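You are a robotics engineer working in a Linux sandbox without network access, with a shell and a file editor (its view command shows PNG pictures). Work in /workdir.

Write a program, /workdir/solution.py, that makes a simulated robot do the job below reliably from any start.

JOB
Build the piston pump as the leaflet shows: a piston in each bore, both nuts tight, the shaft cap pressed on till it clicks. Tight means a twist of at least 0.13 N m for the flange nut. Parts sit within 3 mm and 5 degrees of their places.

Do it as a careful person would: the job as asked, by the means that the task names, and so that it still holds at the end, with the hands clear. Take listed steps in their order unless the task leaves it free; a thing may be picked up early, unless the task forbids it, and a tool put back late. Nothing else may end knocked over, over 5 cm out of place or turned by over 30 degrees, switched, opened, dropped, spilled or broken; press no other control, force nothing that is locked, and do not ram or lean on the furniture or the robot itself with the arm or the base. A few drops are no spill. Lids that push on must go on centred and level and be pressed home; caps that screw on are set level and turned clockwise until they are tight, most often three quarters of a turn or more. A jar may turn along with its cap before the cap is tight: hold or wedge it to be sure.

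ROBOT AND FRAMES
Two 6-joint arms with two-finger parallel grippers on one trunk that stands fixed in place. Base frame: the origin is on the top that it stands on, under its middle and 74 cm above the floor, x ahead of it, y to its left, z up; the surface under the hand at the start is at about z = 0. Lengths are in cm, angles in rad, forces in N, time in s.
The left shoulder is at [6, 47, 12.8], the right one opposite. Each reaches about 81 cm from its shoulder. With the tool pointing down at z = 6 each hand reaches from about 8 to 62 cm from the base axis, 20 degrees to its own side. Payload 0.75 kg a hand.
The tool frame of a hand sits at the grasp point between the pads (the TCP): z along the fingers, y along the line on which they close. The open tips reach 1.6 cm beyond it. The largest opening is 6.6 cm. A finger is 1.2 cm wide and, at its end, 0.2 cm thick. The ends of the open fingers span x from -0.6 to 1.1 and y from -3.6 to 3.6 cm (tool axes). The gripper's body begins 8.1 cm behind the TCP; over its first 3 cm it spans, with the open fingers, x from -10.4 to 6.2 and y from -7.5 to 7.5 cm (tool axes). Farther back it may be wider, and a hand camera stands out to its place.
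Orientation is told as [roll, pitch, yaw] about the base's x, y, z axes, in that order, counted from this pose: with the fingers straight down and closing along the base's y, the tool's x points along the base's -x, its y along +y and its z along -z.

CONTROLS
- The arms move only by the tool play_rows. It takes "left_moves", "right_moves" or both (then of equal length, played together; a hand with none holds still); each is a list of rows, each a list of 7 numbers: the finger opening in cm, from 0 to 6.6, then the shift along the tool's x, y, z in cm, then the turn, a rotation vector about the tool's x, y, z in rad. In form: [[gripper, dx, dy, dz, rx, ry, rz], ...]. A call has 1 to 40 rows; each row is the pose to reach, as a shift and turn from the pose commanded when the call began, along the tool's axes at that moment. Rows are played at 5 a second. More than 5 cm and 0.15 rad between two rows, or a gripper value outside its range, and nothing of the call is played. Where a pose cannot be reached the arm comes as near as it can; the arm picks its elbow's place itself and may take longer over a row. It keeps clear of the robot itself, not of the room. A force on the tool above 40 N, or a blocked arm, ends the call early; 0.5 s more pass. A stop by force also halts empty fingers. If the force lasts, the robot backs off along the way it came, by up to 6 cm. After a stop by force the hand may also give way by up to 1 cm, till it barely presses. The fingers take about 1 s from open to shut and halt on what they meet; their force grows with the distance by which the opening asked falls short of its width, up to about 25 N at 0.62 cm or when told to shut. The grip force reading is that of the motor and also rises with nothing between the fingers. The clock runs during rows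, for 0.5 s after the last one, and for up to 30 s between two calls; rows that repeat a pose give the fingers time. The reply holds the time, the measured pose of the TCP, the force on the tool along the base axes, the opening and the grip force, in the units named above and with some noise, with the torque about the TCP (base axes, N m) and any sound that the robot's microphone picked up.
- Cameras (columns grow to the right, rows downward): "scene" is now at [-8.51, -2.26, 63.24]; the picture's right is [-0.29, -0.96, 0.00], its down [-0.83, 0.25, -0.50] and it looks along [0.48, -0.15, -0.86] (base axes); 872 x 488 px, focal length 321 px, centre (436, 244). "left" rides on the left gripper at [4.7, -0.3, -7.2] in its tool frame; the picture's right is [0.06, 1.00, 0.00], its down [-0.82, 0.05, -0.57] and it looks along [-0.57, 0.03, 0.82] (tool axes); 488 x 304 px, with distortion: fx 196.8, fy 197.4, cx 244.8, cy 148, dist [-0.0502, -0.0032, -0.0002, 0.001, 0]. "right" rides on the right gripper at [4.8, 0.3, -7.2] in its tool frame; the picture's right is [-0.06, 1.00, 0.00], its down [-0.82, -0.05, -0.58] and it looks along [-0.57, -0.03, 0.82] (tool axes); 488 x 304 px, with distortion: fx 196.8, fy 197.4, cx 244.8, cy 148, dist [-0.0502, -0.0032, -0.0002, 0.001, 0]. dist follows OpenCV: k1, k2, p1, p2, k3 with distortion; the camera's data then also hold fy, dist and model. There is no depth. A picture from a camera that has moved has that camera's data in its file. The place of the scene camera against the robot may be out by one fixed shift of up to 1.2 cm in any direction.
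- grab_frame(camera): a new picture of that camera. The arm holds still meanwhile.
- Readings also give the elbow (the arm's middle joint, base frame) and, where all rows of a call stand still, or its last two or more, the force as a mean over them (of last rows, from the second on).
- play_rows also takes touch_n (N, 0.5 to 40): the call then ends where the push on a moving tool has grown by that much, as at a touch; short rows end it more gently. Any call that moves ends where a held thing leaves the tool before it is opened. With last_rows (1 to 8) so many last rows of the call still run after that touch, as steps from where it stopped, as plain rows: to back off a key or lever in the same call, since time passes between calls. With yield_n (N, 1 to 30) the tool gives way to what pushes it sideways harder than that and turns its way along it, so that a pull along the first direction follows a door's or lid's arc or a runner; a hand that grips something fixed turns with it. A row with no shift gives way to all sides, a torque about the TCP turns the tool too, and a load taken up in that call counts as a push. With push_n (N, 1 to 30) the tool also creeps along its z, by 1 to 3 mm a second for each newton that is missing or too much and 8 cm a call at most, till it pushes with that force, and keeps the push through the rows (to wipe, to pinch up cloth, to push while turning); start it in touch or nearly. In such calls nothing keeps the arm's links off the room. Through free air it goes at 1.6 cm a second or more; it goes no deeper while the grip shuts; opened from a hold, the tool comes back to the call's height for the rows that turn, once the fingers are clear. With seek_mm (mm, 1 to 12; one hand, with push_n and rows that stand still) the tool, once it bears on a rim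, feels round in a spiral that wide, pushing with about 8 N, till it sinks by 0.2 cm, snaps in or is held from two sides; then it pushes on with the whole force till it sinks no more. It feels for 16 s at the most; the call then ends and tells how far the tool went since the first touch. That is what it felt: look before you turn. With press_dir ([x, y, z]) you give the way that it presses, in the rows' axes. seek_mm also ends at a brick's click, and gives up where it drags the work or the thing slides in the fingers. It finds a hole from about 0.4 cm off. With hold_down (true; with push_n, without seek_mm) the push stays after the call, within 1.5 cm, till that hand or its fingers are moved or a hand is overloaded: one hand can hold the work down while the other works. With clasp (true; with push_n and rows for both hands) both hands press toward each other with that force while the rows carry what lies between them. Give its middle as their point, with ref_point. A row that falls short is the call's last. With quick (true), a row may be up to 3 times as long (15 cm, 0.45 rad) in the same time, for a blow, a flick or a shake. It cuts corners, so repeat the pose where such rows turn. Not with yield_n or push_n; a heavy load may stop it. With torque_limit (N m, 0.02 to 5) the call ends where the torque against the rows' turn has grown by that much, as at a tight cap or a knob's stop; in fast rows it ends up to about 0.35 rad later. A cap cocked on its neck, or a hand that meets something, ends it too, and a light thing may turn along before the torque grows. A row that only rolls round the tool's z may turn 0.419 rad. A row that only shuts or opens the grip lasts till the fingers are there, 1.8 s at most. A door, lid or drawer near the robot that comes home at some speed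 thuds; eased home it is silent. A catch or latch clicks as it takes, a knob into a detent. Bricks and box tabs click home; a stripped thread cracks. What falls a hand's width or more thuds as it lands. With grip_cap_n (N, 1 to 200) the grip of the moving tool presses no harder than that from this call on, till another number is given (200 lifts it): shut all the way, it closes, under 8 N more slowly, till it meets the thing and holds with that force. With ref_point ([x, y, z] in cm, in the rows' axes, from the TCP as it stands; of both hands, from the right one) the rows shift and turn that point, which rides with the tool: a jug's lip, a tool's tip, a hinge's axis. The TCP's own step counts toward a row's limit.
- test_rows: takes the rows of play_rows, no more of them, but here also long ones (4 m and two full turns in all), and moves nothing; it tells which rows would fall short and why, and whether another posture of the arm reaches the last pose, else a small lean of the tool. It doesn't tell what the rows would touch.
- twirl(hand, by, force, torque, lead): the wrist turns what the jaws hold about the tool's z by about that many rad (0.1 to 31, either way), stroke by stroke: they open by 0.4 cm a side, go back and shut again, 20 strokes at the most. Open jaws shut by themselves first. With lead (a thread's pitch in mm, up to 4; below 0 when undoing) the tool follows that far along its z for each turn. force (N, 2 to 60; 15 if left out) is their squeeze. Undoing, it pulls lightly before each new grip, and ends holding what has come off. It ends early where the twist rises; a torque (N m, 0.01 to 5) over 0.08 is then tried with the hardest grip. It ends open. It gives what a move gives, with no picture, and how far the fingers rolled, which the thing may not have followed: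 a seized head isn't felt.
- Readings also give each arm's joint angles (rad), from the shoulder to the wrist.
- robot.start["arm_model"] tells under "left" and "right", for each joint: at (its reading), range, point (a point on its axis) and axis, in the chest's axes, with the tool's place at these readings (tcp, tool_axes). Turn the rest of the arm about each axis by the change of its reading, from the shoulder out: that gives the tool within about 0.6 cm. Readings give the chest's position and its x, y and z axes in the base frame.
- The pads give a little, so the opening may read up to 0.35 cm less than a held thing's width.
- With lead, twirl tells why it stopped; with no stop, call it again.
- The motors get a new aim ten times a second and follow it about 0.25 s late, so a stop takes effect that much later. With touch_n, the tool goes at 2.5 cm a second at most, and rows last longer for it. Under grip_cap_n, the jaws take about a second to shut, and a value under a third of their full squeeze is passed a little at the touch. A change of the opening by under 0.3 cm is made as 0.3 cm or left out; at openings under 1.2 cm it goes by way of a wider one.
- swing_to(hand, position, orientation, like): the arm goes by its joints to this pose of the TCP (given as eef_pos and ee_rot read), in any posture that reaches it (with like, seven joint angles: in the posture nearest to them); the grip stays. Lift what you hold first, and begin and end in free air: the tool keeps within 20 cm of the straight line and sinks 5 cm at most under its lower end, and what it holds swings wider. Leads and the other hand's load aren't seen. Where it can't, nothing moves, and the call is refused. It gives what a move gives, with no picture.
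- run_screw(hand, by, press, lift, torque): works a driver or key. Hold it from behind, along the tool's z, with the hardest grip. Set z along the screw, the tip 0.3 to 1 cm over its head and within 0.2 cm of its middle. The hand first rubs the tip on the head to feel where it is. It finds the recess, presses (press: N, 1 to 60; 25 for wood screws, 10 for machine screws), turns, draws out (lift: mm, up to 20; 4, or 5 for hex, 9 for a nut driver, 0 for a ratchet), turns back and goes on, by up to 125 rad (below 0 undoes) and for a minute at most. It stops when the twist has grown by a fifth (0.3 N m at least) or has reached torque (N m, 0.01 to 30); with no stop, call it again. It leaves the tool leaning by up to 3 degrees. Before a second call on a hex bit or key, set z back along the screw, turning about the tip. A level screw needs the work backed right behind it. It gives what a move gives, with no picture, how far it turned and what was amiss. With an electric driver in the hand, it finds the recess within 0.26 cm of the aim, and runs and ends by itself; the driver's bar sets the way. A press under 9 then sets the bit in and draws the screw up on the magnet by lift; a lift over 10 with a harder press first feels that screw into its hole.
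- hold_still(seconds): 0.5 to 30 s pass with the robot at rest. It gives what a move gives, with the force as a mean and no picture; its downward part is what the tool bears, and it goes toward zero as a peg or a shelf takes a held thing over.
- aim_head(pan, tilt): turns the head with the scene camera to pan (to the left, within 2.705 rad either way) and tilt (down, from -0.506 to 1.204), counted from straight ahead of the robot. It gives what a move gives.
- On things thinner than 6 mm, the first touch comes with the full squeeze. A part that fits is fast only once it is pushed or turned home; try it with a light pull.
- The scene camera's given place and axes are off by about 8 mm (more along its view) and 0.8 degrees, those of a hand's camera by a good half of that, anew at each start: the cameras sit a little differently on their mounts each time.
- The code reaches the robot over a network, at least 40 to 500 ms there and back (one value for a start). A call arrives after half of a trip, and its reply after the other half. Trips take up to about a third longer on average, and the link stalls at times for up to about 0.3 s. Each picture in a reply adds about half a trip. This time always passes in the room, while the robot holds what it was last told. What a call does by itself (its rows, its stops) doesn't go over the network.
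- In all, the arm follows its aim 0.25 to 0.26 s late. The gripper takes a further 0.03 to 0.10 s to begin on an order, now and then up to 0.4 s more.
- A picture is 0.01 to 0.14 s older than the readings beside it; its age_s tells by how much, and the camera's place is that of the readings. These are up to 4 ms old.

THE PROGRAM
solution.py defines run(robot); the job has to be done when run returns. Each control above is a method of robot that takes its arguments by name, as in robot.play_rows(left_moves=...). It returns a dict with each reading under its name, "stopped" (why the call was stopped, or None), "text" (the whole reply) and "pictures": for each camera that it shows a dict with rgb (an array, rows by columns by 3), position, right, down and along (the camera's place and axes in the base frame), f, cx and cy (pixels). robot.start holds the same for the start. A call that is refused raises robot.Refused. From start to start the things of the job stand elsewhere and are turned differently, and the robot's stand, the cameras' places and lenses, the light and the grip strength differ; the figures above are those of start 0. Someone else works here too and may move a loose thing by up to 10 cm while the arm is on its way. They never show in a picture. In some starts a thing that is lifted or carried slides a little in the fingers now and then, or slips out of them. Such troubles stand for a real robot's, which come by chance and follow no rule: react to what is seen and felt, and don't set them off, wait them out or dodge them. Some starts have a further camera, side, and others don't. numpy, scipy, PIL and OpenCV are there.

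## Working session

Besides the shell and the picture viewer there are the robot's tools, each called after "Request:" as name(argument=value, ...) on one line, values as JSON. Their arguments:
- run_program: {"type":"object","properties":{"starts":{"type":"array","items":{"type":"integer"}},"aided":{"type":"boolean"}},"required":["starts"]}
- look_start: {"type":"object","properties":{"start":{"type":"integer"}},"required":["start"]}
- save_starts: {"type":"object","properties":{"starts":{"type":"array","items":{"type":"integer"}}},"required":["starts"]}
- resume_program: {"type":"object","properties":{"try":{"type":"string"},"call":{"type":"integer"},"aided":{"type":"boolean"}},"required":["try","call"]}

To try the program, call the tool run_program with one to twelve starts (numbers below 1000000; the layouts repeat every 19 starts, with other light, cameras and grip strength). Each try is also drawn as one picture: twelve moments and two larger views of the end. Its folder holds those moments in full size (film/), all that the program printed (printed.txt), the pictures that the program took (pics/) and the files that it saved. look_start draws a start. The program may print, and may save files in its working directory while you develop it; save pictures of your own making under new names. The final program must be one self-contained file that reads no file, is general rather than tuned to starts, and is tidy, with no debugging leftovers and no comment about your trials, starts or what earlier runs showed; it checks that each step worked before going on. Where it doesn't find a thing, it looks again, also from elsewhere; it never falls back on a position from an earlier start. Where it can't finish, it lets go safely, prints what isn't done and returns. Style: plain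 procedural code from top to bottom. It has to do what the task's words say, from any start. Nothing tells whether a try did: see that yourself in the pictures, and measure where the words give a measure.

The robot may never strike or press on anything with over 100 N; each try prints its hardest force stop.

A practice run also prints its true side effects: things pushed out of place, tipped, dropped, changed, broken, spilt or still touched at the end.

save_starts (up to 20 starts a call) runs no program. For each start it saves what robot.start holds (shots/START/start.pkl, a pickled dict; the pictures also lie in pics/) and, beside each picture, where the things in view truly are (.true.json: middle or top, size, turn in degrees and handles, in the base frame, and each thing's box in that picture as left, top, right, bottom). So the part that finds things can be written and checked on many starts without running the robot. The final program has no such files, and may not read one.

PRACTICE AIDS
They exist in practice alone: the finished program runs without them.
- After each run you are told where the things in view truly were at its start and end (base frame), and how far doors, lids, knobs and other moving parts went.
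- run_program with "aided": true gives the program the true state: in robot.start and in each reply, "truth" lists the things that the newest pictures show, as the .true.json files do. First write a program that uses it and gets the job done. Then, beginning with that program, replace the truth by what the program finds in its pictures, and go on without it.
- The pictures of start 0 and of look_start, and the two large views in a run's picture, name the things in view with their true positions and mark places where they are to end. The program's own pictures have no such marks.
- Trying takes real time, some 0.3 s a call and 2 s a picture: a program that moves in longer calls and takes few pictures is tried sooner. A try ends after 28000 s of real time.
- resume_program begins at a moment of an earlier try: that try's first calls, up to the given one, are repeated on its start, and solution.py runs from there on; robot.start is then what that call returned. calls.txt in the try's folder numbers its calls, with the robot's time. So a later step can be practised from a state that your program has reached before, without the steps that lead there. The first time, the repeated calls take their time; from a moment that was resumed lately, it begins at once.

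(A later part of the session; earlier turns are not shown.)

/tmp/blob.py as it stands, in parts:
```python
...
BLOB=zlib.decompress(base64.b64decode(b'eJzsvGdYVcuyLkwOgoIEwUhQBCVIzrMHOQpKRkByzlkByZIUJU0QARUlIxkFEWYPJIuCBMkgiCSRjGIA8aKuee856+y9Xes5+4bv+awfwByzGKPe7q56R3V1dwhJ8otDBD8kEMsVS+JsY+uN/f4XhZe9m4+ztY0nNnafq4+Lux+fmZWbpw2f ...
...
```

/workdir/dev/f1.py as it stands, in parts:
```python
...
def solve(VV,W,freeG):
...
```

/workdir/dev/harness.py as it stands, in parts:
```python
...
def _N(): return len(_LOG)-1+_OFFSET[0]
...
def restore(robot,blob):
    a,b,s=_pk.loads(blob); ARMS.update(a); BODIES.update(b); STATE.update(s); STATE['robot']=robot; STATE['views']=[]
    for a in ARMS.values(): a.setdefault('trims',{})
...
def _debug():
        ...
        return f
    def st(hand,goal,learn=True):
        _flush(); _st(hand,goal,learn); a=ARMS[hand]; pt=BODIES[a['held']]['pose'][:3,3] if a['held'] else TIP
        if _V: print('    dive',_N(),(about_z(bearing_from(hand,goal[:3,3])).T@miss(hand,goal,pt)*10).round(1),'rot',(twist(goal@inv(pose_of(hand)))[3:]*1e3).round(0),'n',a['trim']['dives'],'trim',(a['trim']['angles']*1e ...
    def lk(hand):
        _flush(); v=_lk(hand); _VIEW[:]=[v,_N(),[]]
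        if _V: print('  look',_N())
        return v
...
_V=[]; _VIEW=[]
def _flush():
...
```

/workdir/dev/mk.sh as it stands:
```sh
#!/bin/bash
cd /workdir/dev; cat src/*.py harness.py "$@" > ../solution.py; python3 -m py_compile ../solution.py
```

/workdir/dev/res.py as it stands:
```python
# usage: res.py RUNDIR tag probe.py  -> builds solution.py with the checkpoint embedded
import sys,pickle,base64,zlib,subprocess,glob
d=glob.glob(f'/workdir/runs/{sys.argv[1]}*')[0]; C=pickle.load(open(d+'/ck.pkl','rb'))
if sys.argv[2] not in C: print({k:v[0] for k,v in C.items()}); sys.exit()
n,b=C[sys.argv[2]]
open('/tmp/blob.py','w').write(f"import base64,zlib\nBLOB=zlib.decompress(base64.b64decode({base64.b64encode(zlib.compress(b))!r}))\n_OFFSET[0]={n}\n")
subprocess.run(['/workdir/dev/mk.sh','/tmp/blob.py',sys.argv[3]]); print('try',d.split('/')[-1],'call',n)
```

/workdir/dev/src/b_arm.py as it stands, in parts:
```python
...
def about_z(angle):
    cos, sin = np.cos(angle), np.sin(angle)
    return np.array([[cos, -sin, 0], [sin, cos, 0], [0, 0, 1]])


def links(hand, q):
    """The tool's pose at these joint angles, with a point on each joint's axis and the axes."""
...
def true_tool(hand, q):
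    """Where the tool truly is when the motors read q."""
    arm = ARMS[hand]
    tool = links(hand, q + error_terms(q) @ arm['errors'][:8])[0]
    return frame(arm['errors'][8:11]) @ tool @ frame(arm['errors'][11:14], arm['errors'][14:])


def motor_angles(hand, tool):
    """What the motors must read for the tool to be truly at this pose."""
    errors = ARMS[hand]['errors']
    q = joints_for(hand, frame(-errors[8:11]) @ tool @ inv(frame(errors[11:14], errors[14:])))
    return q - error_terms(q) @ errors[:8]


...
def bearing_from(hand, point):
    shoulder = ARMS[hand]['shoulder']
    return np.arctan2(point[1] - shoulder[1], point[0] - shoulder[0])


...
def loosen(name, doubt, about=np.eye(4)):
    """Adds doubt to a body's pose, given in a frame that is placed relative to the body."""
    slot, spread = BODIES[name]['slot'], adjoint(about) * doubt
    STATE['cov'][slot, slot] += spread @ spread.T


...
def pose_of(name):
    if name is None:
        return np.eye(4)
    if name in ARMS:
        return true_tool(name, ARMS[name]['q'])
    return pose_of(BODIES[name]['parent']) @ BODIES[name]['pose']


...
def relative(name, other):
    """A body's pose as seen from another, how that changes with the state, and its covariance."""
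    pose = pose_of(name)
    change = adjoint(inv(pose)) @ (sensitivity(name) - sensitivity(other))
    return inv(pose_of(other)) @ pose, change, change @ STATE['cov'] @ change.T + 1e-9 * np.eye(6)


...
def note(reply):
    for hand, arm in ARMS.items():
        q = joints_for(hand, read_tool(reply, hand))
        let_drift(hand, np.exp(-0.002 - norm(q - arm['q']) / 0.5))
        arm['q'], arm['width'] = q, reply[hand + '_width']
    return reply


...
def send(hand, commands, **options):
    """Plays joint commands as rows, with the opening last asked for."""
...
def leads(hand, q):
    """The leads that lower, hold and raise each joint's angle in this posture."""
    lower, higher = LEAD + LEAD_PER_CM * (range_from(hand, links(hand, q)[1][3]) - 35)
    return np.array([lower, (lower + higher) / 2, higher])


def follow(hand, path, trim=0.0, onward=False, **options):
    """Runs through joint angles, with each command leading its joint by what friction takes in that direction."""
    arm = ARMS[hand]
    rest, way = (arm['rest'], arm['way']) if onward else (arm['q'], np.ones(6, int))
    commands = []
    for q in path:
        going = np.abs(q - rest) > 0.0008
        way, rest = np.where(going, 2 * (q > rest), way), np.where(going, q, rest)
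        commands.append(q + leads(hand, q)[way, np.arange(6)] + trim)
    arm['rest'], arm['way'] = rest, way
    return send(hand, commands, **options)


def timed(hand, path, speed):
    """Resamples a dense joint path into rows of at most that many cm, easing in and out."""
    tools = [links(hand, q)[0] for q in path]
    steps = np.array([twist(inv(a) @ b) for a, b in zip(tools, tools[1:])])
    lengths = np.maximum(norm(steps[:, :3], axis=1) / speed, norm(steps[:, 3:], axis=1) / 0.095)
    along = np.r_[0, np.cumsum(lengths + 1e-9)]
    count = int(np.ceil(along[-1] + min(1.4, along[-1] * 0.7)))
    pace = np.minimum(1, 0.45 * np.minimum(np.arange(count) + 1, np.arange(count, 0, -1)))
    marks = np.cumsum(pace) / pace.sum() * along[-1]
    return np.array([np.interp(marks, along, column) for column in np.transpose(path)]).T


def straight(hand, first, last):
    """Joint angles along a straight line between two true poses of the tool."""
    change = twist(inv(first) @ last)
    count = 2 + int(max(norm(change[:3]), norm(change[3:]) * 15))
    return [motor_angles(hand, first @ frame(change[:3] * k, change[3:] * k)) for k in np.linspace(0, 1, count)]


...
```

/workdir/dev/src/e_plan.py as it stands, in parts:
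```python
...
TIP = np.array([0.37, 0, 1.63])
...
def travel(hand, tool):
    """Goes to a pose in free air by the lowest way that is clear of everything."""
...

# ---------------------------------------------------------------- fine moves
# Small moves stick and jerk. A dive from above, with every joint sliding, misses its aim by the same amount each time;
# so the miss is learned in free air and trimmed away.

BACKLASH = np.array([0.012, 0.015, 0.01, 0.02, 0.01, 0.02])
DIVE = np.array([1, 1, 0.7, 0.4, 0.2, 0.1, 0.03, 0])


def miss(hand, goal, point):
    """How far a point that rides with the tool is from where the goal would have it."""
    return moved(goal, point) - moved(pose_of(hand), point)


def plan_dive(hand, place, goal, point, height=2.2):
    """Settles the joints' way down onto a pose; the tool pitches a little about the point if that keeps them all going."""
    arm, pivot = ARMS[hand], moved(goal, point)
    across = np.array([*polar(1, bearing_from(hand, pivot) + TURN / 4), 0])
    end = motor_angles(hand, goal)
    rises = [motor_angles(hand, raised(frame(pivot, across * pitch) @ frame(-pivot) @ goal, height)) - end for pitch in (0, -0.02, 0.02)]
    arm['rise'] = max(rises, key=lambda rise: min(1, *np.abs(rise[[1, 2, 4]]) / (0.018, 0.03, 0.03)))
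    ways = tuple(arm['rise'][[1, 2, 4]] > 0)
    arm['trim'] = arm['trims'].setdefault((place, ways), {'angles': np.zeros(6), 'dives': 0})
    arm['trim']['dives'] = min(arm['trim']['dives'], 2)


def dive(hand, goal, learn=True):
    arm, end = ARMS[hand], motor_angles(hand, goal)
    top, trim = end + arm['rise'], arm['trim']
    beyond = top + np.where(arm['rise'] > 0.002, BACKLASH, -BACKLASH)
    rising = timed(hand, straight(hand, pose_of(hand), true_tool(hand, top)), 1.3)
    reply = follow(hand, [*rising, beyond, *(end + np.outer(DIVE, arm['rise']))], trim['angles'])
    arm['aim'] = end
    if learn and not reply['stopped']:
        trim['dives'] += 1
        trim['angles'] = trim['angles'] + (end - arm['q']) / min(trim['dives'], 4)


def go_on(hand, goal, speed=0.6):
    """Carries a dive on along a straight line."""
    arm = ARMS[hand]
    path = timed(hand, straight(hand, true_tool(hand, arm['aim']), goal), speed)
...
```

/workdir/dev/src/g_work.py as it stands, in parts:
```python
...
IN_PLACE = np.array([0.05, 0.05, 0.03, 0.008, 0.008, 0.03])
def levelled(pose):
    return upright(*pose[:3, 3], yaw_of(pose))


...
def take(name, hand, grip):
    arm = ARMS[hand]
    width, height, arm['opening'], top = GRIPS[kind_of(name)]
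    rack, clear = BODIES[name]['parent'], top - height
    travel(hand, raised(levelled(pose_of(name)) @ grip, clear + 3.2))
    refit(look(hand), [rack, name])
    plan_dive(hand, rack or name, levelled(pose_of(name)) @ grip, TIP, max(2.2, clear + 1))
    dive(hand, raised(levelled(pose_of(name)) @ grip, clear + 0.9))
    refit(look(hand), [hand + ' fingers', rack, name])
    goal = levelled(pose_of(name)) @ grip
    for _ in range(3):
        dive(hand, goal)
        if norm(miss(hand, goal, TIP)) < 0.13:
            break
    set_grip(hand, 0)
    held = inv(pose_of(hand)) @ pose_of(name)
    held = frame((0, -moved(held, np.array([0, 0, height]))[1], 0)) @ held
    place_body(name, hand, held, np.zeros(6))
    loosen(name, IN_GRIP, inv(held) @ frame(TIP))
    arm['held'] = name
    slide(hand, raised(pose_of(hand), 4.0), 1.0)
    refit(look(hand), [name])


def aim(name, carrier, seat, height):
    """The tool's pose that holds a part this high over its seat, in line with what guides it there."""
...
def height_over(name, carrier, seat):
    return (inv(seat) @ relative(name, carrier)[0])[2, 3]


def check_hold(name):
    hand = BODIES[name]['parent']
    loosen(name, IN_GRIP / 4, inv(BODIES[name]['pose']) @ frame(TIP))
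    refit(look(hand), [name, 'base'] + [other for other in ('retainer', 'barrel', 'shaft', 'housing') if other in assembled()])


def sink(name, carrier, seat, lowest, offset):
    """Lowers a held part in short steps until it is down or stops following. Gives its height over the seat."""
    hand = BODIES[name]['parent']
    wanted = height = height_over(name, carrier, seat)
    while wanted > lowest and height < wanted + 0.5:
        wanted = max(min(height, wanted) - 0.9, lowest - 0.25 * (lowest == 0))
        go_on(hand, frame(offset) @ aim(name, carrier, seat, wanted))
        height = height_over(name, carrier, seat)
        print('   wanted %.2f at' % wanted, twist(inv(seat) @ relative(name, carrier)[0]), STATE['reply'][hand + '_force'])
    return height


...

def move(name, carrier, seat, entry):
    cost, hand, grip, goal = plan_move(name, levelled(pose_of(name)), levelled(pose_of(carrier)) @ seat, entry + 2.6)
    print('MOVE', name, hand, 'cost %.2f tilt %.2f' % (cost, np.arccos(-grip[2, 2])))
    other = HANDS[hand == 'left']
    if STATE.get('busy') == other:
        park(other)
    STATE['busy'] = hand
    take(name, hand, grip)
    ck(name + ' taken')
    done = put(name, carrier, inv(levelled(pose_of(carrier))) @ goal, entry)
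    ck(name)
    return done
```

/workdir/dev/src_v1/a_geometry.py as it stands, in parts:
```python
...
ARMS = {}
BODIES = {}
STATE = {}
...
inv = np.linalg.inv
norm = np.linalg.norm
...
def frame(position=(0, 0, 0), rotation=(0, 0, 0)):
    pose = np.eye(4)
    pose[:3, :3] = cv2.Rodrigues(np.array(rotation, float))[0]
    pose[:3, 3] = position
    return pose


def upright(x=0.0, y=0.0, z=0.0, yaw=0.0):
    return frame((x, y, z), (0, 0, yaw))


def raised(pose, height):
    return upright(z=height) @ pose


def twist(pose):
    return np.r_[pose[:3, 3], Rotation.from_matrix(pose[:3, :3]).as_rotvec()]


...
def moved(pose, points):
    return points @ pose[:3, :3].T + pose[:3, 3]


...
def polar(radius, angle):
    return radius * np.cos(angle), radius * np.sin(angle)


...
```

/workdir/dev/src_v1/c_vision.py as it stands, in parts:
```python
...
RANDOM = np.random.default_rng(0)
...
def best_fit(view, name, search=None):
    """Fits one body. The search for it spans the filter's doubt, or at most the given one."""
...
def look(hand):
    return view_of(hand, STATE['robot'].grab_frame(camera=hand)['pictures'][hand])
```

Request:
resume_program(try="020_start0", call=174)

```text
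start 0: the program ran to its end; ended at 367 s after 97 calls; force stops 0; side effects: pump piston is still touched; picture: runs/024_start0/film.png
truly, at the start (base frame, cm): valve plate middle [43.1, 32.2, 2.7], turned -99.0 degrees; cylinder barrel middle [9.4, -13.6, 2.5], turned -91.0 degrees; guide collar middle [19.4, -20.8, 1.9], turned -91.0 degrees; retainer plate middle [41.8, 23.8, 2.6], turned -99.0 degrees; piston middle [5.6, 26.7, 3.6], turned -106.0 degrees; piston middle [4.5, 22.9, 3.6], turned -106.0 degrees; piston middle [3.4, 19.0, 3.6], turned -106.0 degrees; piston middle [2.3, 15.2, 3.6], turned -106.0 degrees; piston middle [8.9, 23.7, 3.6], turned -106.0 degrees; piston middle [7.8, 19.9, 3.6], turned -106.0 degrees; piston middle [6.7, 16.0, 3.6], turned -106.0 degrees; drive shaft middle [19.2, -31.8, 6.6], turned -91.0 degrees; thrust plate middle [40.5, 15.4, 2.7], turned -99.0 degrees; shaft bearing middle [19.1, -26.3, 1.8], turned -91.0 degrees; pump housing middle [31.3, -31.8, 4.9], turned -99.0 degrees; flange nut middle [14.6, -20.7, 1.9], turned -91.0 degrees
truly, at the end (base frame, cm): valve plate middle [23.5, 0.0, 4.3], turned -88.0 degrees; cylinder barrel middle [23.5, 0.0, 7.1], turned -89.0 degrees; guide collar middle [23.5, 0.0, 9.3], turned -89.0 degrees; retainer plate middle [23.5, 0.0, 9.8], turned -141.0 degrees; piston middle [25.5, 0.5, 16.6], turned 11.0 degrees; piston middle [4.5, 22.9, 3.6], turned -106.0 degrees; piston middle [3.4, 19.0, 3.6], turned -106.0 degrees; piston middle [2.3, 15.2, 3.6], turned -106.0 degrees; piston middle [8.9, 23.7, 3.6], turned -106.0 degrees; piston middle [7.8, 19.9, 3.6], turned -106.0 degrees; piston middle [6.7, 16.0, 3.6], turned -106.0 degrees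; drive shaft middle [19.2, -31.8, 6.6], turned -91.0 degrees; thrust plate middle [40.5, 15.4, 2.7], turned -99.0 degrees; shaft bearing middle [19.1, -26.3, 1.8], turned -91.0 degrees; pump housing middle [31.3, -31.8, 4.9], turned -99.0 degrees; flange nut middle [14.6, -20.7, 1.9], turned -91.0 degrees
.4  -0.7   0.0
  Fr     2.7   2.0   2.5   2.6   1.9  -7.5  -8.7  -7.2  -7.6  -6.0   2.8   2.2   0.0   0.1  -0.3   0.2  -9.3  -8.7  -7.1  -5.3  -7.1  -6.0  -4.9   1.8   0.9
  Fz     0.3   0.9   0.3   0.7   0.4  -3.6  -4.0  -3.6  -5.2  -3.2   1.2   1.8   0.0  -0.4  -0.8  -0.2  -5.0  -3.9  -4.2  -2.6  -3.4  -3.0  -2.2   0.7   0.7
  My    10.4   8.7   9.8   8.2   8.9 -13.4 -13.7  -9.5 -12.3  -8.0  16.5  11.5   0.0  -0.9  -0.4   0.7 -13.2 -15.6 -11.5 -11.1 -12.4 -13.0  -8.7   9.1   4.8
  rad   -0.3  -0.3  -0.3  -0.3  -0.2  -2.5  -2.6  -2.4  -2.3  -2.2  -0.4  -0.4  -0.4  -0.4  -0.4  -0.4  -0.5  -0.3  -0.0   0.1   0.2   0.2   0.1   0.2   0.0
  z      0.9   0.9   0.9   0.8   0.8   0.9   1.3   1.3   1.6   1.8   2.3   2.2   2.1   2.1   2.1   2.1   2.4   2.7   2.6   2.8   3.0   3.1   3.4   3.4   3.2
  j1       0     0     0     0     0    -2    -2    -2     0     0     0     0     0     0     0     0     0     0     0     0     0     0     0     0     0
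  j2       0     0     2     2     2     2     0    -1    -1    -3    -3    -3    -3    -3    -3    -3    -3    -5    -7    -7    -8    -8    -8   -10    -8
  j4       0    -2    -2    -2    -2     7     9    10    10    10     5     5     3     3     3     3     5     5     5     5     5     5     7     7     7
shoulder big
  cmd    0.0   9.0   0.0  -9.0   0.0   9.0  -9.0   9.0  -9.0   0.0
  Fr     1.4  -5.1  -2.4   1.7  -0.0   2.6  -3.8   0.3   2.1  -4.3
  Fz     0.1  -1.5  -1.4  -0.8  -0.3   2.6  -3.2   0.8  -1.4  -1.7
  My     9.3 -11.5 -12.1  -3.3 -11.7   7.6 -11.3  10.8 -13.9 -16.2
  rad    0.0  -0.1  -0.3   0.2   0.5   0.4  -0.7   0.0   0.0  -0.5
  z      3.1   1.4   1.4   1.5   0.7   0.7   0.6   0.8   0.8   0.8
  j1       0     0     2     2     2     0     0     0     0     0
  j2       0     5     3     3     7     8     8     7     7     7
  j4       0    -4    -4    -4    -9    -9    -4    -7    -7    -4
elbow big
  cmd    0.0   4.0   0.0  -4.0   0.0   4.0  -4.0   4.0  -4.0   0.0
  Fr    -4.7   4.5  -5.7  -8.8   5.3   0.2  -4.9   4.8  -6.6   5.4
  Fz    -2.2   2.5  -3.0  -4.3   3.1  -1.1  -3.6   3.1  -3.6   2.7
  My    -9.5  10.8 -12.1  -8.7  12.6  -8.0   0.6  13.0  -1.3  11.1
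  rad   -0.5  -0.1  -0.6  -0.6   0.4  -0.4  -0.6  -0.1  -0.3   0.5
  z      1.0   1.1   1.0   1.1   1.5   0.2   2.3   2.4   4.0   4.1
  j1       0     0     0     0     0     0     0     0     0     0
  j2       0     0     0     0    -2     3    -6    -6   -11   -11
  j4       0    -1     0     0    -3    -3     4     2     7     4
```

```bash
cd /workdir; cat runs/024_start0/printed.txt; for d in runs/0*; do echo $d $(stat -c %y $d/solution.py | cut -c12-19) $(stat -c %y $d/printed.txt | cut -c12-19) $(tail -1 $d/calls.txt); done
```

```text
shoulder
  cmd    0.0   1.5   3.0   4.5   6.0   7.5   9.0   7.5   6.0   4.5   3.0   1.5   0.0  -1.5  -3.0  -4.5  -6.0  -7.5  -9.0  -7.5  -6.0  -4.5  -3.0  -1.5   0.0
  Fr     3.3  -0.5   3.2   2.4   6.5   3.7   5.8   2.4  -6.1  -5.0  -3.9  -7.3   4.5   2.1  -1.5  -3.8  -1.8   7.0   6.9   5.4   2.2  -3.7   0.1   2.8  -0.2
  Fz    -0.4  -0.9   1.3   0.7   3.6   2.1   2.9   1.0  -4.0  -1.7  -2.8  -4.0   1.7  -0.6  -1.5  -2.9  -2.1   1.2   1.4   1.7  -0.6  -2.4  -1.5   1.2  -1.2
  My    -8.2  -4.3  11.3  11.7  14.1  15.8   2.0   0.6 -15.8  -5.0 -13.2 -11.3  12.4   0.9 -17.5 -12.3 -13.0   7.8   3.7   4.6 -14.3 -10.6  -0.9  13.2 -18.4
  rad   -0.2  -0.2  -0.2  -0.2   0.5   0.9   0.8   0.6  -0.6  -0.5  -1.1  -1.7   0.5   0.4   0.3  -0.5  -0.5  -0.1   1.0   0.9   0.6   0.5   0.7   0.6   0.5
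  z     -0.4  -0.4  -0.4  -0.5  -0.5  -0.7  -1.2  -1.4  -1.2  -1.1  -0.9   0.1   0.1   0.1   0.1   0.5   0.8   0.9   0.4   0.4   0.5   0.6   0.9   1.0   0.9
  j1       0     0     0     0     0     0     0     0     0     0     0     0     0     0     0     0     0     0     0    -1    -1    -1    -1    -1    -1
  j2       0     0     0     2     2     2     3     5     5     3     3     0    -2    -2    -2    -2    -2    -4     0     2     2     2     0     0     0
  j4       0     0     0     0    -5    -7    -8    -8    -3    -3    -1     6    -1    -1    -1     2     2     0    -5    -5    -5    -5    -3    -3    -3
elbow
  cmd    0.0   0.7   1.4   2.1   2.8   3.5   4.2   3.5   2.8   2.1   1.4   0.7   0.0  -0.7  -1.4  -2.1  -2.8  -3.5  -4.2  -3.5  -2.8  -2.1  -1.4  -0.7   0.0
  Fr    -0.4  -1.2  -0.9  -1.3   5.3   6.9   6.0   5.4  -1.5  -0.4  -0.7  -1.0  -1.1  -0.4  -3.5   2.9   2.6  -7.0  -5.8   1.3   0.3   0.5   3.8   3.1   4.3
  Fz    -1.2  -0.6  -1.3  -0.9   1.8   2.4   2.8   2.4  -1.6  -1.0  -1.3  -1.8  -1.9  -0.6  -2.6   0.0   0.8  -3.6  -3.8   0.1  -0.5  -0.1   2.0   1.6   1.2
  My   -14.5 -14.3 -11.9 -15.0   4.6  13.2  10.2   7.8  -4.1  -3.9  -5.6  -5.6  -2.4  -5.8  -9.3  10.6   6.3 -18.2 -13.7   2.0   5.6   4.1  13.6  12.4   9.3
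  rad    0.4   0.5   0.5   0.4   0.3  -0.0  -0.1  -0.3  -0.4  -0.4  -0.4  -0.3  -0.3  -0.3  -0.3  -0.2  -0.2  -0.5  -0.5  -0.4  -0.4  -0.4  -0.1  -0.2  -0.2
  z      1.0   1.1   1.1   1.2   1.1  -0.1  -0.3  -0.5  -0.6  -0.5  -0.3  -0.2  -0.2  -0.1  -0.0   0.2   0.2   0.3   0.7   1.0   1.0   1.1   1.1   1.0   1.0
  j1       0     0     0     0     0     0     0     0    -2    -2    -2    -2    -2    -2    -2    -2    -2    -2    -2    -2    -2    -2    -2    -2    -2
  j2       0     0     0     0     0     3     5     5     7     7     5     5     5     5     5     5     5     5     3     3     3     3     3     3     3
  j4       0     0     0     0     0     0    -2    -2    -2    -2    -2    -2    -2    -2     0     0     0     0     0     0     0     0     0     0     0
wrist
  cmd    0.0   0.7   1.4   2.1   2.8   3.5   4.2   3.5   2.8   2.1   1.4   0.7   0.0  -0.7  -1.4  -2.1  -2.8  -3.5  -4.2  -3.5  -2.8  -2.1  -1.4  -0.7   0.0
  Fr     2.7   2.0   2.5   2.6   1.9  -7.5  -8.7  -7.2  -7.6  -6.0   2.8   2.2   0.0   0.1  -0.3   0.2  -9.3  -8.7  -7.1  -5.3  -7.1  -6.0  -4.9   1.8   0.9
  Fz     0.3   0.9   0.3   0.7   0.4  -3.6  -4.0  -3.6  -5.2  -3.2   1.2   1.8   0.0  -0.4  -0.8  -0.2  -5.0  -3.9  -4.2  -2.6  -3.4  -3.0  -2.2   0.7   0.7
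  My    10.4   8.7   9.8   8.2   8.9 -13.4 -13.7  -9.5 -12.3  -8.0  16.5  11.5   0.0  -0.9  -0.4   0.7 -13.2 -15.6 -11.5 -11.1 -12.4 -13.0  -8.7   9.1   4.8
  rad   -0.3  -0.3  -0.3  -0.3  -0.2  -2.5  -2.6  -2.4  -2.3  -2.2  -0.4  -0.4  -0.4  -0.4  -0.4  -0.4  -0.5  -0.3  -0.0   0.1   0.2   0.2   0.1   0.2   0.0
  z      0.9   0.9   0.9   0.8   0.8   0.9   1.3   1.3   1.6   1.8   2.3   2.2   2.1   2.1   2.1   2.1   2.4   2.7   2.6   2.8   3.0   3.1   3.4   3.4   3.2
  j1       0     0     0     0     0    -2    -2    -2     0     0     0     0     0     0     0     0     0     0     0     0     0     0     0     0     0
  j2       0     0     2     2     2     2     0    -1    -1    -3    -3    -3    -3    -3    -3    -3    -3    -5    -7    -7    -8    -8    -8   -10    -8
  j4       0    -2    -2    -2    -2     7     9    10    10    10     5     5     3     3     3     3     5     5     5     5     5     5     7     7     7
shoulder big
  cmd    0.0   9.0   0.0  -9.0   0.0   9.0  -9.0   9.0  -9.0   0.0
  Fr     1.4  -5.1  -2.4   1.7  -0.0   2.6  -3.8   0.3   2.1  -4.3
  Fz     0.1  -1.5  -1.4  -0.8  -0.3   2.6  -3.2   0.8  -1.4  -1.7
  My     9.3 -11.5 -12.1  -3.3 -11.7   7.6 -11.3  10.8 -13.9 -16.2
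  rad    0.0  -0.1  -0.3   0.2   0.5   0.4  -0.7   0.0   0.0  -0.5
  z      3.1   1.4   1.4   1.5   0.7   0.7   0.6   0.8   0.8   0.8
  j1       0     0     2     2     2     0     0     0     0     0
  j2       0     5     3     3     7     8     8     7     7     7
  j4       0    -4    -4    -4    -9    -9    -4    -7    -7    -4
elbow big
  cmd    0.0   4.0   0.0  -4.0   0.0   4.0  -4.0   4.0  -4.0   0.0
  Fr    -4.7   4.5  -5.7  -8.8   5.3   0.2  -4.9   4.8  -6.6   5.4
  Fz    -2.2   2.5  -3.0  -4.3   3.1  -1.1  -3.6   3.1  -3.6   2.7
  My    -9.5  10.8 -12.1  -8.7  12.6  -8.0   0.6  13.0  -1.3  11.1
  rad   -0.5  -0.1  -0.6  -0.6   0.4  -0.4  -0.6  -0.1  -0.3   0.5
  z      1.0   1.1   1.0   1.1   1.5   0.2   2.3   2.4   4.0   4.1
  j1       0     0     0     0     0     0     0     0     0     0
  j2       0     0     0     0    -2     3    -6    -6   -11   -11
  j4       0    -1     0     0    -3    -3     4     2     7     4
runs/002_start18
runs/003_start0 09:30:41 09:31:12 34 48.0 s test_rows
runs/004_start0 09:32:24 09:35:20 136 275.8 s grab_frame
runs/005_start0 09:48:03 09:49:14 54 93.2 s hold_still
runs/005_start5 09:48:04 09:49:15 54 92.6 s hold_still
runs/006_start0 09:50:30 09:51:13 48 79.0 s grab_frame
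runs/007_start0 10:07:29 10:08:01 30 47.6 s play_rows
runs/007_start18 10:07:30 10:08:00 30 39.5 s play_rows
runs/007_start4 10:07:28 10:07:56 30 38.7 s play_rows
runs/007_start6 10:07:39 10:08:05 30 37.0 s play_rows
runs/007_start9 10:07:30 10:07:48 19 24.6 s grab_frame
runs/008_start0 11:13:06 11:17:33 166 238.9 s grab_frame
runs/009_start0 11:19:36 11:24:40 195 278.2 s grab_frame
runs/010_start0 11:27:25 11:28:20 229 311.7 s play_rows
runs/011_start0 11:32:02 11:35:43 234 325.4 s play_rows
runs/012_start0 11:38:26 11:39:25 196 284.3 s grab_frame
runs/013_start0 11:40:36 11:44:04 290 510.7 s play_rows
runs/014_start0 11:47:29 11:49:42 282 413.5 s play_rows
runs/015_start0 12:36:20 12:44:02 680 1035.0 s hold_still
runs/016_start0 12:55:28 12:57:03 282 397.5 s play_rows
runs/017_start0 12:58:37 13:02:05 328 586.5 s play_rows
runs/018_start0 13:03:38 13:06:59 350 563.6 s play_rows
runs/019_start0 13:08:43 13:11:39 276 541.4 s play_rows
runs/020_start0 13:14:45 13:16:54 205 303.3 s grab_frame
runs/021_start0 13:42:20 13:44:28 227 345.2 s play_rows
runs/022_start0 13:46:38 13:48:41 233 367.7 s grab_frame
runs/023_start0 14:15:54 14:18:39 307 432.7 s play_rows
runs/024_start0 14:21:55 14:23:37 271 366.3 s play_rowsstat: cannot statx 'runs/002_start18/solution.py': No such file or directory
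stat: cannot statx 'runs/002_start18/printed.txt': No such file or directory
tail: cannot open 'runs/002_start18/calls.txt' for reading: No such file or directory
```

```bash
cd /workdir/dev; cat > p13.py <<'E'
def main(robot):
    restore(robot,BLOB)
    name='piston 1'; h='left'; arm=ARMS[h]; seat=upright(2.1,0,0.95)
    foot=BODIES[name]['pose'][:3,3]
    travel(h,aim(name,'barrel',seat,8.35))
    G=aim(name,'barrel',seat,6.6); B=about_z(arm['q'][0]); P=moved(G,foot); end=motor_angles(h,G)
    def test(tag,height,roll,pitch,prof,n=10):
        rise=motor_angles(h,raised(frame(P,B@(roll,pitch,0))@frame(-P)@G,height))-end
        R=[]
        for k in range(n):
            jit=RANDOM.normal(0,1,3)*0.03; g=frame(jit)@G; e=motor_angles(h,g)
            lead=leads(h,e)[2*(rise<0),np.arange(6)]; back=leads(h,e)[2*(rise>0),np.arange(6)]
            send(h,[e+rise*0.6+back,e+rise+back,e+rise+back]+[e+rise*p+lead for p in prof])
            R.append(np.r_[-B.T@miss(h,g,foot)*10,B.T@twist(pose_of(h)@inv(g))[3:]*1e3])
        R=np.array(R); print(tag,'rise',(rise*1e3).round(0),'mean',R.mean(0).round(1),'sd',R.std(0).round(2))
        for i,nm in enumerate(('rad','tan','z')): print('  %-4s'%nm,' '.join('%5.1f'%v for v in R[:,i]-R[:,i].mean()))
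    test('1 row',2.2,0.035,0,[0])
    test('2 rows',2.2,0.035,0,[.5,0])
    test('hold+2 rows',2.2,0.035,0,[1,1,.5,0,0])
    test('4 rows',2.2,0.035,0,[.75,.5,.25,0])
    test('short 1 row',1.0,0.025,0,[0])
    test('no roll 1 row',2.2,0,0,[0])
E
python3 res.py 020 'piston 1 taken' p13.py
```

```text
try 020_start0 call 174
```

Request:
resume_program(try="020_start0", call=174)

```text
start 0: the program ran to its end; ended at 379 s after 61 calls; force stops 0; side effects: pump piston is still touched; picture: runs/025_start0/film.png
truly, at the start (base frame, cm): valve plate middle [43.1, 32.2, 2.7], turned -99.0 degrees; cylinder barrel middle [9.4, -13.6, 2.5], turned -91.0 degrees; guide collar middle [19.4, -20.8, 1.9], turned -91.0 degrees; retainer plate middle [41.8, 23.8, 2.6], turned -99.0 degrees; piston middle [5.6, 26.7, 3.6], turned -106.0 degrees; piston middle [4.5, 22.9, 3.6], turned -106.0 degrees; piston middle [3.4, 19.0, 3.6], turned -106.0 degrees; piston middle [2.3, 15.2, 3.6], turned -106.0 degrees; piston middle [8.9, 23.7, 3.6], turned -106.0 degrees; piston middle [7.8, 19.9, 3.6], turned -106.0 degrees; piston middle [6.7, 16.0, 3.6], turned -106.0 degrees; drive shaft middle [19.2, -31.8, 6.6], turned -91.0 degrees; thrust plate middle [40.5, 15.4, 2.7], turned -99.0 degrees; shaft bearing middle [19.1, -26.3, 1.8], turned -91.0 degrees; pump housing middle [31.3, -31.8, 4.9], turned -99.0 degrees; flange nut middle [14.6, -20.7, 1.9], turned -91.0 degrees
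truly, at the end (base frame, cm): valve plate middle [23.5, 0.0, 4.3], turned -88.0 degrees; cylinder barrel middle [23.5, 0.0, 7.1], turned -89.0 degrees; guide collar middle [23.5, 0.0, 9.3], turned -89.0 degrees; retainer plate middle [23.5, 0.0, 9.8], turned -141.0 degrees; piston middle [25.5, 0.3, 14.0], turned 11.0 degrees; piston middle [4.5, 22.9, 3.6], turned -106.0 degrees; piston middle [3.4, 19.0, 3.6], turned -106.0 degrees; piston middle [2.3, 15.2, 3.6], turned -106.0 degrees; piston middle [8.9, 23.7, 3.6], turned -106.0 degrees; piston middle [7.8, 19.9, 3.6], turned -106.0 degrees; piston middle [6.7, 16.0, 3.6], turned -106.0 degrees; drive shaft middle [19.2, -31.8, 6.6], turned -91.0 degrees; thrust plate middle [40.5, 15.4, 2.7], turned -99.0 degrees; shaft bearing middle [19.1, -26.3, 1.8], turned -91.0 degrees; pump housing middle [31.3, -31.8, 4.9], turned -99.0 degrees; flange nut middle [14.6, -20.7, 1.9], turned -91.0 degrees
1 row rise [-18.   8. -87.  35.  79. -14.] mean [ 1.   0.3 -0.9  0.7 -1.1  2.6] sd [0.29 0.3  1.19 2.32 1.9  1.92]
  rad   -0.2  -0.3   0.4   0.2   0.0  -0.3  -0.2   0.6   0.0  -0.3
  tan    0.3  -0.3  -0.3  -0.2   0.4  -0.2  -0.2   0.6  -0.1   0.0
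  z     -0.9  -1.0   0.4  -0.5  -0.6   0.7   0.6   3.0  -1.1  -0.7
2 rows rise [-18.   8. -87.  35.  79. -14.] mean [ 0.7  0.5 -0.8  0.4  0.7  4.1] sd [0.2  0.28 0.78 2.45 1.27 1.01]
  rad    0.1  -0.3  -0.3  -0.2   0.3   0.2  -0.0   0.2  -0.0   0.0
  tan    0.1  -0.4  -0.2  -0.3  -0.1   0.1  -0.1   0.5   0.2   0.4
  z     -0.7   0.7   0.0   1.7  -0.4  -0.4  -0.8  -0.4  -0.5   0.8
hold+2 rows rise [-18.   8. -87.  35.  79. -14.] mean [ 0.9  0.4 -1.3  0.8 -1.8  2.2] sd [0.35 0.4  0.39 2.15 1.19 3.09]
  rad    0.5   0.4  -0.1   0.2   0.1  -0.4   0.2  -0.2  -0.1  -0.7
  tan   -0.2  -0.3   0.4   0.2   0.0   0.2  -0.6   0.8  -0.4  -0.2
  z     -0.3   0.6   0.1   0.1  -0.2  -0.3  -0.3   0.8  -0.4  -0.2
4 rows rise [-18.   8. -87.  35.  79. -14.] mean [ 0.8  0.3 -0.9  1.2 -2.4  1.4] sd [0.25 0.33 0.46 2.34 2.17 2.96]
  rad   -0.0  -0.4  -0.1  -0.4  -0.1   0.1  -0.0   0.6   0.2   0.1
  tan   -0.1   0.4  -0.0  -0.1  -0.3  -0.7   0.3   0.1   0.4  -0.1
  z      0.9   0.6   0.1  -0.0  -0.6  -0.4  -0.3   0.3  -0.3  -0.3
short 1 row rise [-13.   3. -38.  25.  35. -11.] mean [ 0.9  0.3  0.1  2.  -2.5  1.4] sd [0.28 0.39 1.1  3.01 0.99 1.83]
  rad    0.3   0.2   0.3  -0.3   0.2  -0.5   0.3  -0.2  -0.2  -0.1
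  tan   -0.2  -0.4  -0.3  -0.3  -0.4   0.8   0.4   0.4   0.2  -0.1
  z     -0.2   0.2   1.6  -0.5  -2.1   1.3  -0.2   0.5   0.8  -1.5
no roll 1 row rise [  0.   8. -87.  -0.  79.  -1.] mean [ 1.  -0.1 -0.9  2.2  0.3 -0.9] sd [0.15 0.27 0.66 2.27 2.27 1.36]
  rad   -0.1  -0.0  -0.0   0.0   0.1   0.2  -0.0  -0.0  -0.3   0.2
  tan   -0.2  -0.3  -0.2   0.5   0.4   0.0  -0.2   0.1  -0.3   0.1
  z     -0.3  -0.7  -0.1  -0.1   0.7   1.4  -0.4  -0.5  -0.6   0.6
```

```bash
cd /workdir; cat runs/025_start0/printed.txt | head -12
```

```text
1 row rise [-18.   8. -87.  35.  79. -14.] mean [ 1.   0.3 -0.9  0.7 -1.1  2.6] sd [0.29 0.3  1.19 2.32 1.9  1.92]
  rad   -0.2  -0.3   0.4   0.2   0.0  -0.3  -0.2   0.6   0.0  -0.3
  tan    0.3  -0.3  -0.3  -0.2   0.4  -0.2  -0.2   0.6  -0.1   0.0
  z     -0.9  -1.0   0.4  -0.5  -0.6   0.7   0.6   3.0  -1.1  -0.7
2 rows rise [-18.   8. -87.  35.  79. -14.] mean [ 0.7  0.5 -0.8  0.4  0.7  4.1] sd [0.2  0.28 0.78 2.45 1.27 1.01]
  rad    0.1  -0.3  -0.3  -0.2   0.3   0.2  -0.0   0.2  -0.0   0.0
  tan    0.1  -0.4  -0.2  -0.3  -0.1   0.1  -0.1   0.5   0.2   0.4
  z     -0.7   0.7   0.0   1.7  -0.4  -0.4  -0.8  -0.4  -0.5   0.8
hold+2 rows rise [-18.   8. -87.  35.  79. -14.] mean [ 0.9  0.4 -1.3  0.8 -1.8  2.2] sd [0.35 0.4  0.39 2.15 1.19 3.09]
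  rad    0.5   0.4  -0.1   0.2   0.1  -0.4   0.2  -0.2  -0.1  -0.7
  tan   -0.2  -0.3   0.4   0.2   0.0   0.2  -0.6   0.8  -0.4  -0.2
  z     -0.3   0.6   0.1   0.1  -0.2  -0.3  -0.3   0.8  -0.4  -0.2
```

```bash
cd /workdir/dev; cat > p13.py <<'E'
def main(robot):
    restore(robot,BLOB)
    name='piston 1'; h='left'; arm=ARMS[h]; seat=upright(2.1,0,0.95)
    foot=BODIES[name]['pose'][:3,3]
    travel(h,aim(name,'barrel',seat,8.35))
    G=aim(name,'barrel',seat,6.6); B=about_z(arm['q'][0]); P=moved(G,foot); end=motor_angles(h,G)
    def test(tag,height,roll,prof,n=10):
        rises=[motor_angles(h,raised(frame(P,B@(roll,pitch,0))@frame(-P)@G,height))-end for pitch in np.linspace(-.03,.03,13)]
        rise=max(rises,key=lambda r:min(-r[1]/0.022,abs(r[2])/0.035,abs(r[4])/0.035))
        R=[]
        for k in range(n+1):
            jit=RANDOM.normal(0,1,3)*0.03; g=frame(jit)@G; e=motor_angles(h,g)
            way=np.where(abs(rise)<0.002,0,np.sign(rise)).astype(int)
            lead=leads(h,e)[1-way,np.arange(6)]; back=leads(h,e)[1+way,np.arange(6)]
            send(h,[e+rise*0.6+back,e+rise+back,e+rise+back]+[e+rise*p+lead for p in prof])
            a=-B.T@miss(h,g,foot)*10; note(robot.hold_still(seconds=4))
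            R.append(np.r_[a,-B.T@miss(h,g,foot)*10-a])
        R=np.array(R[1:]); print(tag,'rise',(rise*1e3).round(0),'mean',R.mean(0).round(2),'sd',R.std(0).round(2),'sd later',(R[:,:3]+R[:,3:]).std(0).round(2))
    test('2 rows',2.2,0,[.5,0])
    test('2 rows roll',2.2,0.025,[.5,0])
    test('1 row',2.2,0,[0])
    test('4 rows',2.2,0,[1,.66,.33,0])
    test('short',0.8,0,[0])
    test('short roll',0.8,0.015,[0])
E
python3 res.py 020 'piston 1 taken' p13.py
```

```text
try 020_start0 call 174
```

Request:
resume_program(try="020_start0", call=174)

```text
start 0: the program ran to its end; ended at 707 s after 133 calls; force stops 0; side effects: pump piston is still touched; picture: runs/026_start0/film.png
truly, at the start (base frame, cm): valve plate middle [43.1, 32.2, 2.7], turned -99.0 degrees; cylinder barrel middle [9.4, -13.6, 2.5], turned -91.0 degrees; guide collar middle [19.4, -20.8, 1.9], turned -91.0 degrees; retainer plate middle [41.8, 23.8, 2.6], turned -99.0 degrees; piston middle [5.6, 26.7, 3.6], turned -106.0 degrees; piston middle [4.5, 22.9, 3.6], turned -106.0 degrees; piston middle [3.4, 19.0, 3.6], turned -106.0 degrees; piston middle [2.3, 15.2, 3.6], turned -106.0 degrees; piston middle [8.9, 23.7, 3.6], turned -106.0 degrees; piston middle [7.8, 19.9, 3.6], turned -106.0 degrees; piston middle [6.7, 16.0, 3.6], turned -106.0 degrees; drive shaft middle [19.2, -31.8, 6.6], turned -91.0 degrees; thrust plate middle [40.5, 15.4, 2.7], turned -99.0 degrees; shaft bearing middle [19.1, -26.3, 1.8], turned -91.0 degrees; pump housing middle [31.3, -31.8, 4.9], turned -99.0 degrees; flange nut middle [14.6, -20.7, 1.9], turned -91.0 degrees
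truly, at the end (base frame, cm): valve plate middle [23.5, 0.0, 4.3], turned -88.0 degrees; cylinder barrel middle [23.5, 0.0, 7.1], turned -89.0 degrees; guide collar middle [23.5, 0.0, 9.3], turned -89.0 degrees; retainer plate middle [23.5, 0.0, 9.8], turned -141.0 degrees; piston middle [25.6, 0.5, 14.7], turned 12.0 degrees; piston middle [4.5, 22.9, 3.6], turned -106.0 degrees; piston middle [3.4, 19.0, 3.6], turned -106.0 degrees; piston middle [2.3, 15.2, 3.6], turned -106.0 degrees; piston middle [8.9, 23.7, 3.6], turned -106.0 degrees; piston middle [7.8, 19.9, 3.6], turned -106.0 degrees; piston middle [6.7, 16.0, 3.6], turned -106.0 degrees; drive shaft middle [19.2, -31.8, 6.6], turned -91.0 degrees; thrust plate middle [40.5, 15.4, 2.7], turned -99.0 degrees; shaft bearing middle [19.1, -26.3, 1.8], turned -91.0 degrees; pump housing middle [31.3, -31.8, 4.9], turned -99.0 degrees; flange nut middle [14.6, -20.7, 1.9], turned -91.0 degrees
2 rows rise [  0. -22. -37.  -0.  34.  -0.] mean [ 0.99 -0.09  1.44 -0.41 -0.08 -2.14] sd [0.41 0.48 0.37 0.16 0.19 0.19] sd later [0.45 0.39 0.34]
2 rows roll rise [-13. -22. -37.  25.  34. -11.] mean [ 0.6   0.62  1.69 -0.35  0.19 -2.37] sd [0.21 0.38 0.4  0.2  0.2  0.42] sd later [0.3  0.43 0.31]
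1 row rise [  0. -22. -37.  -0.  34.  -0.] mean [ 0.63  0.08  1.76 -0.47  0.02 -2.69] sd [0.45 0.37 0.9  0.13 0.24 0.66] sd later [0.48 0.31 0.66]
4 rows rise [  0. -22. -37.  -0.  34.  -0.] mean [ 1.12  0.09  0.75 -0.61 -0.06 -2.22] sd [0.3  0.21 0.49 0.23 0.16 0.43] sd later [0.27 0.23 0.41]
short rise [  0. -32.  26.  -0. -25.   0.] mean [-0.88  0.24  0.93  0.84 -0.11  0.04] sd [0.31 0.5  0.38 0.17 0.18 0.22] sd later [0.36 0.42 0.29]
short roll rise [ -8. -32.  26.  15. -25.  -7.] mean [-0.86  0.33  0.78  0.76  0.25  0.01] sd [0.48 0.26 0.38 0.35 0.17 0.23] sd later [0.39 0.26 0.47]
```

```bash
cd /workdir/dev; python3 - <<'E'
s=open('src/e_plan.py').read()
s=s[:s.index('# ---------------------------------------------------------------- fine moves')]
s+='''# ---------------------------------------------------------------- fine moves
# Small moves stick and jerk. A dive from above, with shoulder, elbow and wrist all sliding, misses its aim by much the
# same amount each time, so the miss is learned and trimmed away. After a dive the arm creeps on downward, smoothly.

def miss(hand, goal, point):
    """How far a point that rides with the tool is from where the goal would have it."""
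    return moved(goal, point) - moved(pose_of(hand), point)


def lift_angles(hand, q, point):
    """The change of the joints that lifts a point of the tool straight up by 1 cm."""
    tool, points, axes = links(hand, q)
    motion = np.cross(axes, moved(tool, point) - points)
    change = np.array([0, -0.6, -1, 0, 0, 0])
    change[[0, 4]] = np.linalg.solve(motion[[0, 4], :2].T, -(change @ motion)[:2])
    return change / (change @ motion)[2]


def use_trim(hand, place):
    arm = ARMS[hand]
    arm['trim'] = arm['trims'].setdefault(place, {'angles': np.zeros(6), 'dives': 0})
    arm['trim']['dives'] = min(arm['trim']['dives'], 2)


def dive(hand, goal, point, height=2.2, learn=True):
    """Comes down onto a pose from this height above it; with no height, from where the tool is."""
    arm, end = ARMS[hand], motor_angles(hand, goal)
    trim, lift = arm['trim'], lift_angles(hand, end, point)
    way = np.where(np.abs(lift) > 0.001, np.sign(lift), 0).astype(int)
    up, down = leads(hand, end)[[1 + way, 1 - way], np.arange(6)] + trim['angles']
    top, commands = end + height * lift, []
    if height:
        commands = [*(timed(hand, straight(hand, pose_of(hand), true_tool(hand, top)), 1.3) + up), top + up, top + down]
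    else:
        top, height = arm['q'], norm(miss(hand, goal, point))
    reply = send(hand, [*commands, *(np.linspace(top, end, 2 + int(max(1, height / 0.8)))[1:] + down)])
    if learn and not reply['stopped']:
        trim['dives'] += 1
        trim['angles'] = trim['angles'] + (end - arm['q']) / min(trim['dives'], 4)


def wait(seconds):
    return note(STATE['robot'].hold_still(seconds=seconds))
'''
open('src/e_plan.py','w').write(s)

s=open('src/b_arm.py').read()
old=s[s.index('def follow('):s.index('def timed(')]
new='''def follow(hand, path, **options):
    """Runs through joint angles, with each command leading its joint by what friction takes in that direction."""
    rest, way, commands = ARMS[hand]['q'], np.ones(6, int), []
    for q in path:
        going = np.abs(q - rest) > 0.0008
        way, rest = np.where(going, 2 * (q > rest), way), np.where(going, q, rest)
        commands.append(q + leads(hand, q)[way, np.arange(6)])
    return send(hand, commands, **options)


'''
open('src/b_arm.py','w').write(s.replace(old,new))

s=open('src/g_work.py').read()
s=s.replace('''    plan_dive(hand, rack or name, levelled(pose_of(name)) @ grip, TIP, max(2.2, clear + 1))
    dive(hand, raised(levelled(pose_of(name)) @ grip, clear + 0.9))
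''','''    use_trim(hand, rack or name)
    dive(hand, raised(levelled(pose_of(name)) @ grip, clear + 1.0), TIP)
''').replace('''    goal = levelled(pose_of(name)) @ grip
    for _ in range(3):
        dive(hand, goal)
''','''    goal = raised(levelled(pose_of(name)) @ grip, 0.08)
    for _ in range(3):
        dive(hand, goal, TIP, max(2.2, clear + 1))
''')
old=s[s.index('def sink('):s.index('def move(')]
new='''def retainer_tilt(name):
    """The retainer rocks on its collar under the lightest touch, so its tilt tells whether a piston has met its rim."""
    view, cov = look(BODIES[name]['parent']), STATE['cov'].copy()
    x, y = relative(name, 'retainer')[0][:2, 3]
    pivot = upright(yaw=np.arctan2(y, x)) @ upright(1.49)
    loosen('retainer', (0.03, 0.03, 0.005, 0.02, 0.1, 0.02), pivot)
    found = best_fit(view, 'retainer')
    STATE['cov'] = cov
    change = twist(inv(relative('retainer', view['camera'])[0] @ pivot) @ found['pose'] @ pivot)
    print('     tilt merit %.2f' % found['merit'], change)
    return change[4] if found['merit'] > 0.4 else 1.0


HOVER = 0.13
INWARD_DRIFT = 0.2


def creep_in(name, gate, slack, rise, depth, watch=False):
    """Dives to just above a rim until the part is in line, and lets it creep in. The gate is the tool's pose at the rim."""
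    hand, foot = BODIES[name]['parent'], BODIES[name]['pose'][:3, 3]
    outward = np.array([*polar(INWARD_DRIFT, bearing_from(hand, gate[:3, 3])), 1])
    for attempt in range(12):
        dive(hand, frame(HOVER * outward) @ gate, foot, rise)
        for _ in range(16):
            off = -miss(hand, gate, foot)
            aside = norm((off - max(0, off[2]) * outward)[:2])
            print('     creep', (about_z(bearing_from(hand, gate[:3, 3])).T @ off * 10).round(1))
            if off[2] > -0.02 and aside > slack * (1 + attempt / 12) or off[2] > HOVER + 0.12:
                break
            if watch and off[2] < 0 and retainer_tilt(name) > 0.04:
                return 'rocked'
            if off[2] < -depth:
                return 'in'
            wait(0.5 if off[2] < 0 else np.clip(off[2] * 20 - 0.5, 0.5, 3))
        else:
            return 'stalled'
    return 'astray'


def sink(name, carrier, seat, lowest, offset):
    """Lowers a held part in short steps until it is down or stops following. Gives its height over the seat."""
    hand, foot = BODIES[name]['parent'], BODIES[name]['pose'][:3, 3]
    wanted = height = height_over(name, carrier, seat)
    while wanted > lowest and height < wanted + 0.35:
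        wanted = max(min(height, wanted) - 0.7, lowest - 0.2 * (lowest == 0))
        dive(hand, frame(offset) @ aim(name, carrier, seat, wanted), foot, 0, False)
        height = height_over(name, carrier, seat)
        print('   wanted %.2f at' % wanted, twist(inv(seat) @ relative(name, carrier)[0]), STATE['reply'][hand + '_force'])
    return height


'''
s=s.replace(old,new)
open('src/g_work.py','w').write(s)

s=open('harness.py').read()
old=s[s.index('    def st(hand,goal'):s.index('    def lk(')]
new='''    def st(hand,goal,pt,*a,**k):
        _flush(); _st(hand,goal,pt,*a,**k); a=ARMS[hand]
        if _V: print('    dive',_N(),(about_z(bearing_from(hand,goal[:3,3])).T@-miss(hand,goal,pt)*10).round(1),'rot',(twist(goal@inv(pose_of(hand)))[3:]*1e3).round(0),'n',a['trim']['dives'],'trim',(a['trim']['angles']*1e3).round(0))
'''
open('harness.py','w').write(s.replace(old,new))
E
cat > p14.py <<'E'
def main(robot):
    restore(robot,BLOB); _V.append(1)
    name='piston 1'; h='left'; arm=ARMS[h]; seat=upright(2.1,0,0.95); arm['trims']={}
    foot=BODIES[name]['pose'][:3,3]
    travel(h,aim(name,'barrel',seat,7.35)); check_hold(name); use_trim(h,'piston')
    for z in (1.2,0.7): dive(h,aim(name,'barrel',seat,4.35+z),foot)
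    for off in ((0,0),(0.06,0),(-0.06,0),(0,0.06),(0,-0.06),(0.11,0),(-0.11,0),(0,0.11),(0,-0.11)):
        dive(h,aim(name,'barrel',seat,4.35+0.6),foot); loosen('retainer',IN_PLACE*(0.5,0.5,0,0.3,0.3,0.5)); check_hold(name)
        top=(pose_of('retainer')-pose_of('barrel')@seat)[2,3]+0.4
        g=aim(name,'barrel',seat,top); d=g[:3,:2]@off*(1,1,0)
        print('OFFSET tool',off,'pump radial/tang',(pose_of('barrel')@seat)[:3,:2].T@d,'top %.2f'%top,'ret',twist(relative('retainer','barrel')[0]))
        print('RESULT',off,creep_in(name,frame(d)@g,0.028,2.2,0.2,True))
    dive(h,aim(name,'barrel',seat,4.35+0.9),foot); check_hold(name)
    _flush()
E
python3 res.py 020 'piston 1 taken' p14.py
```

```text
try 020_start0 call 174
```

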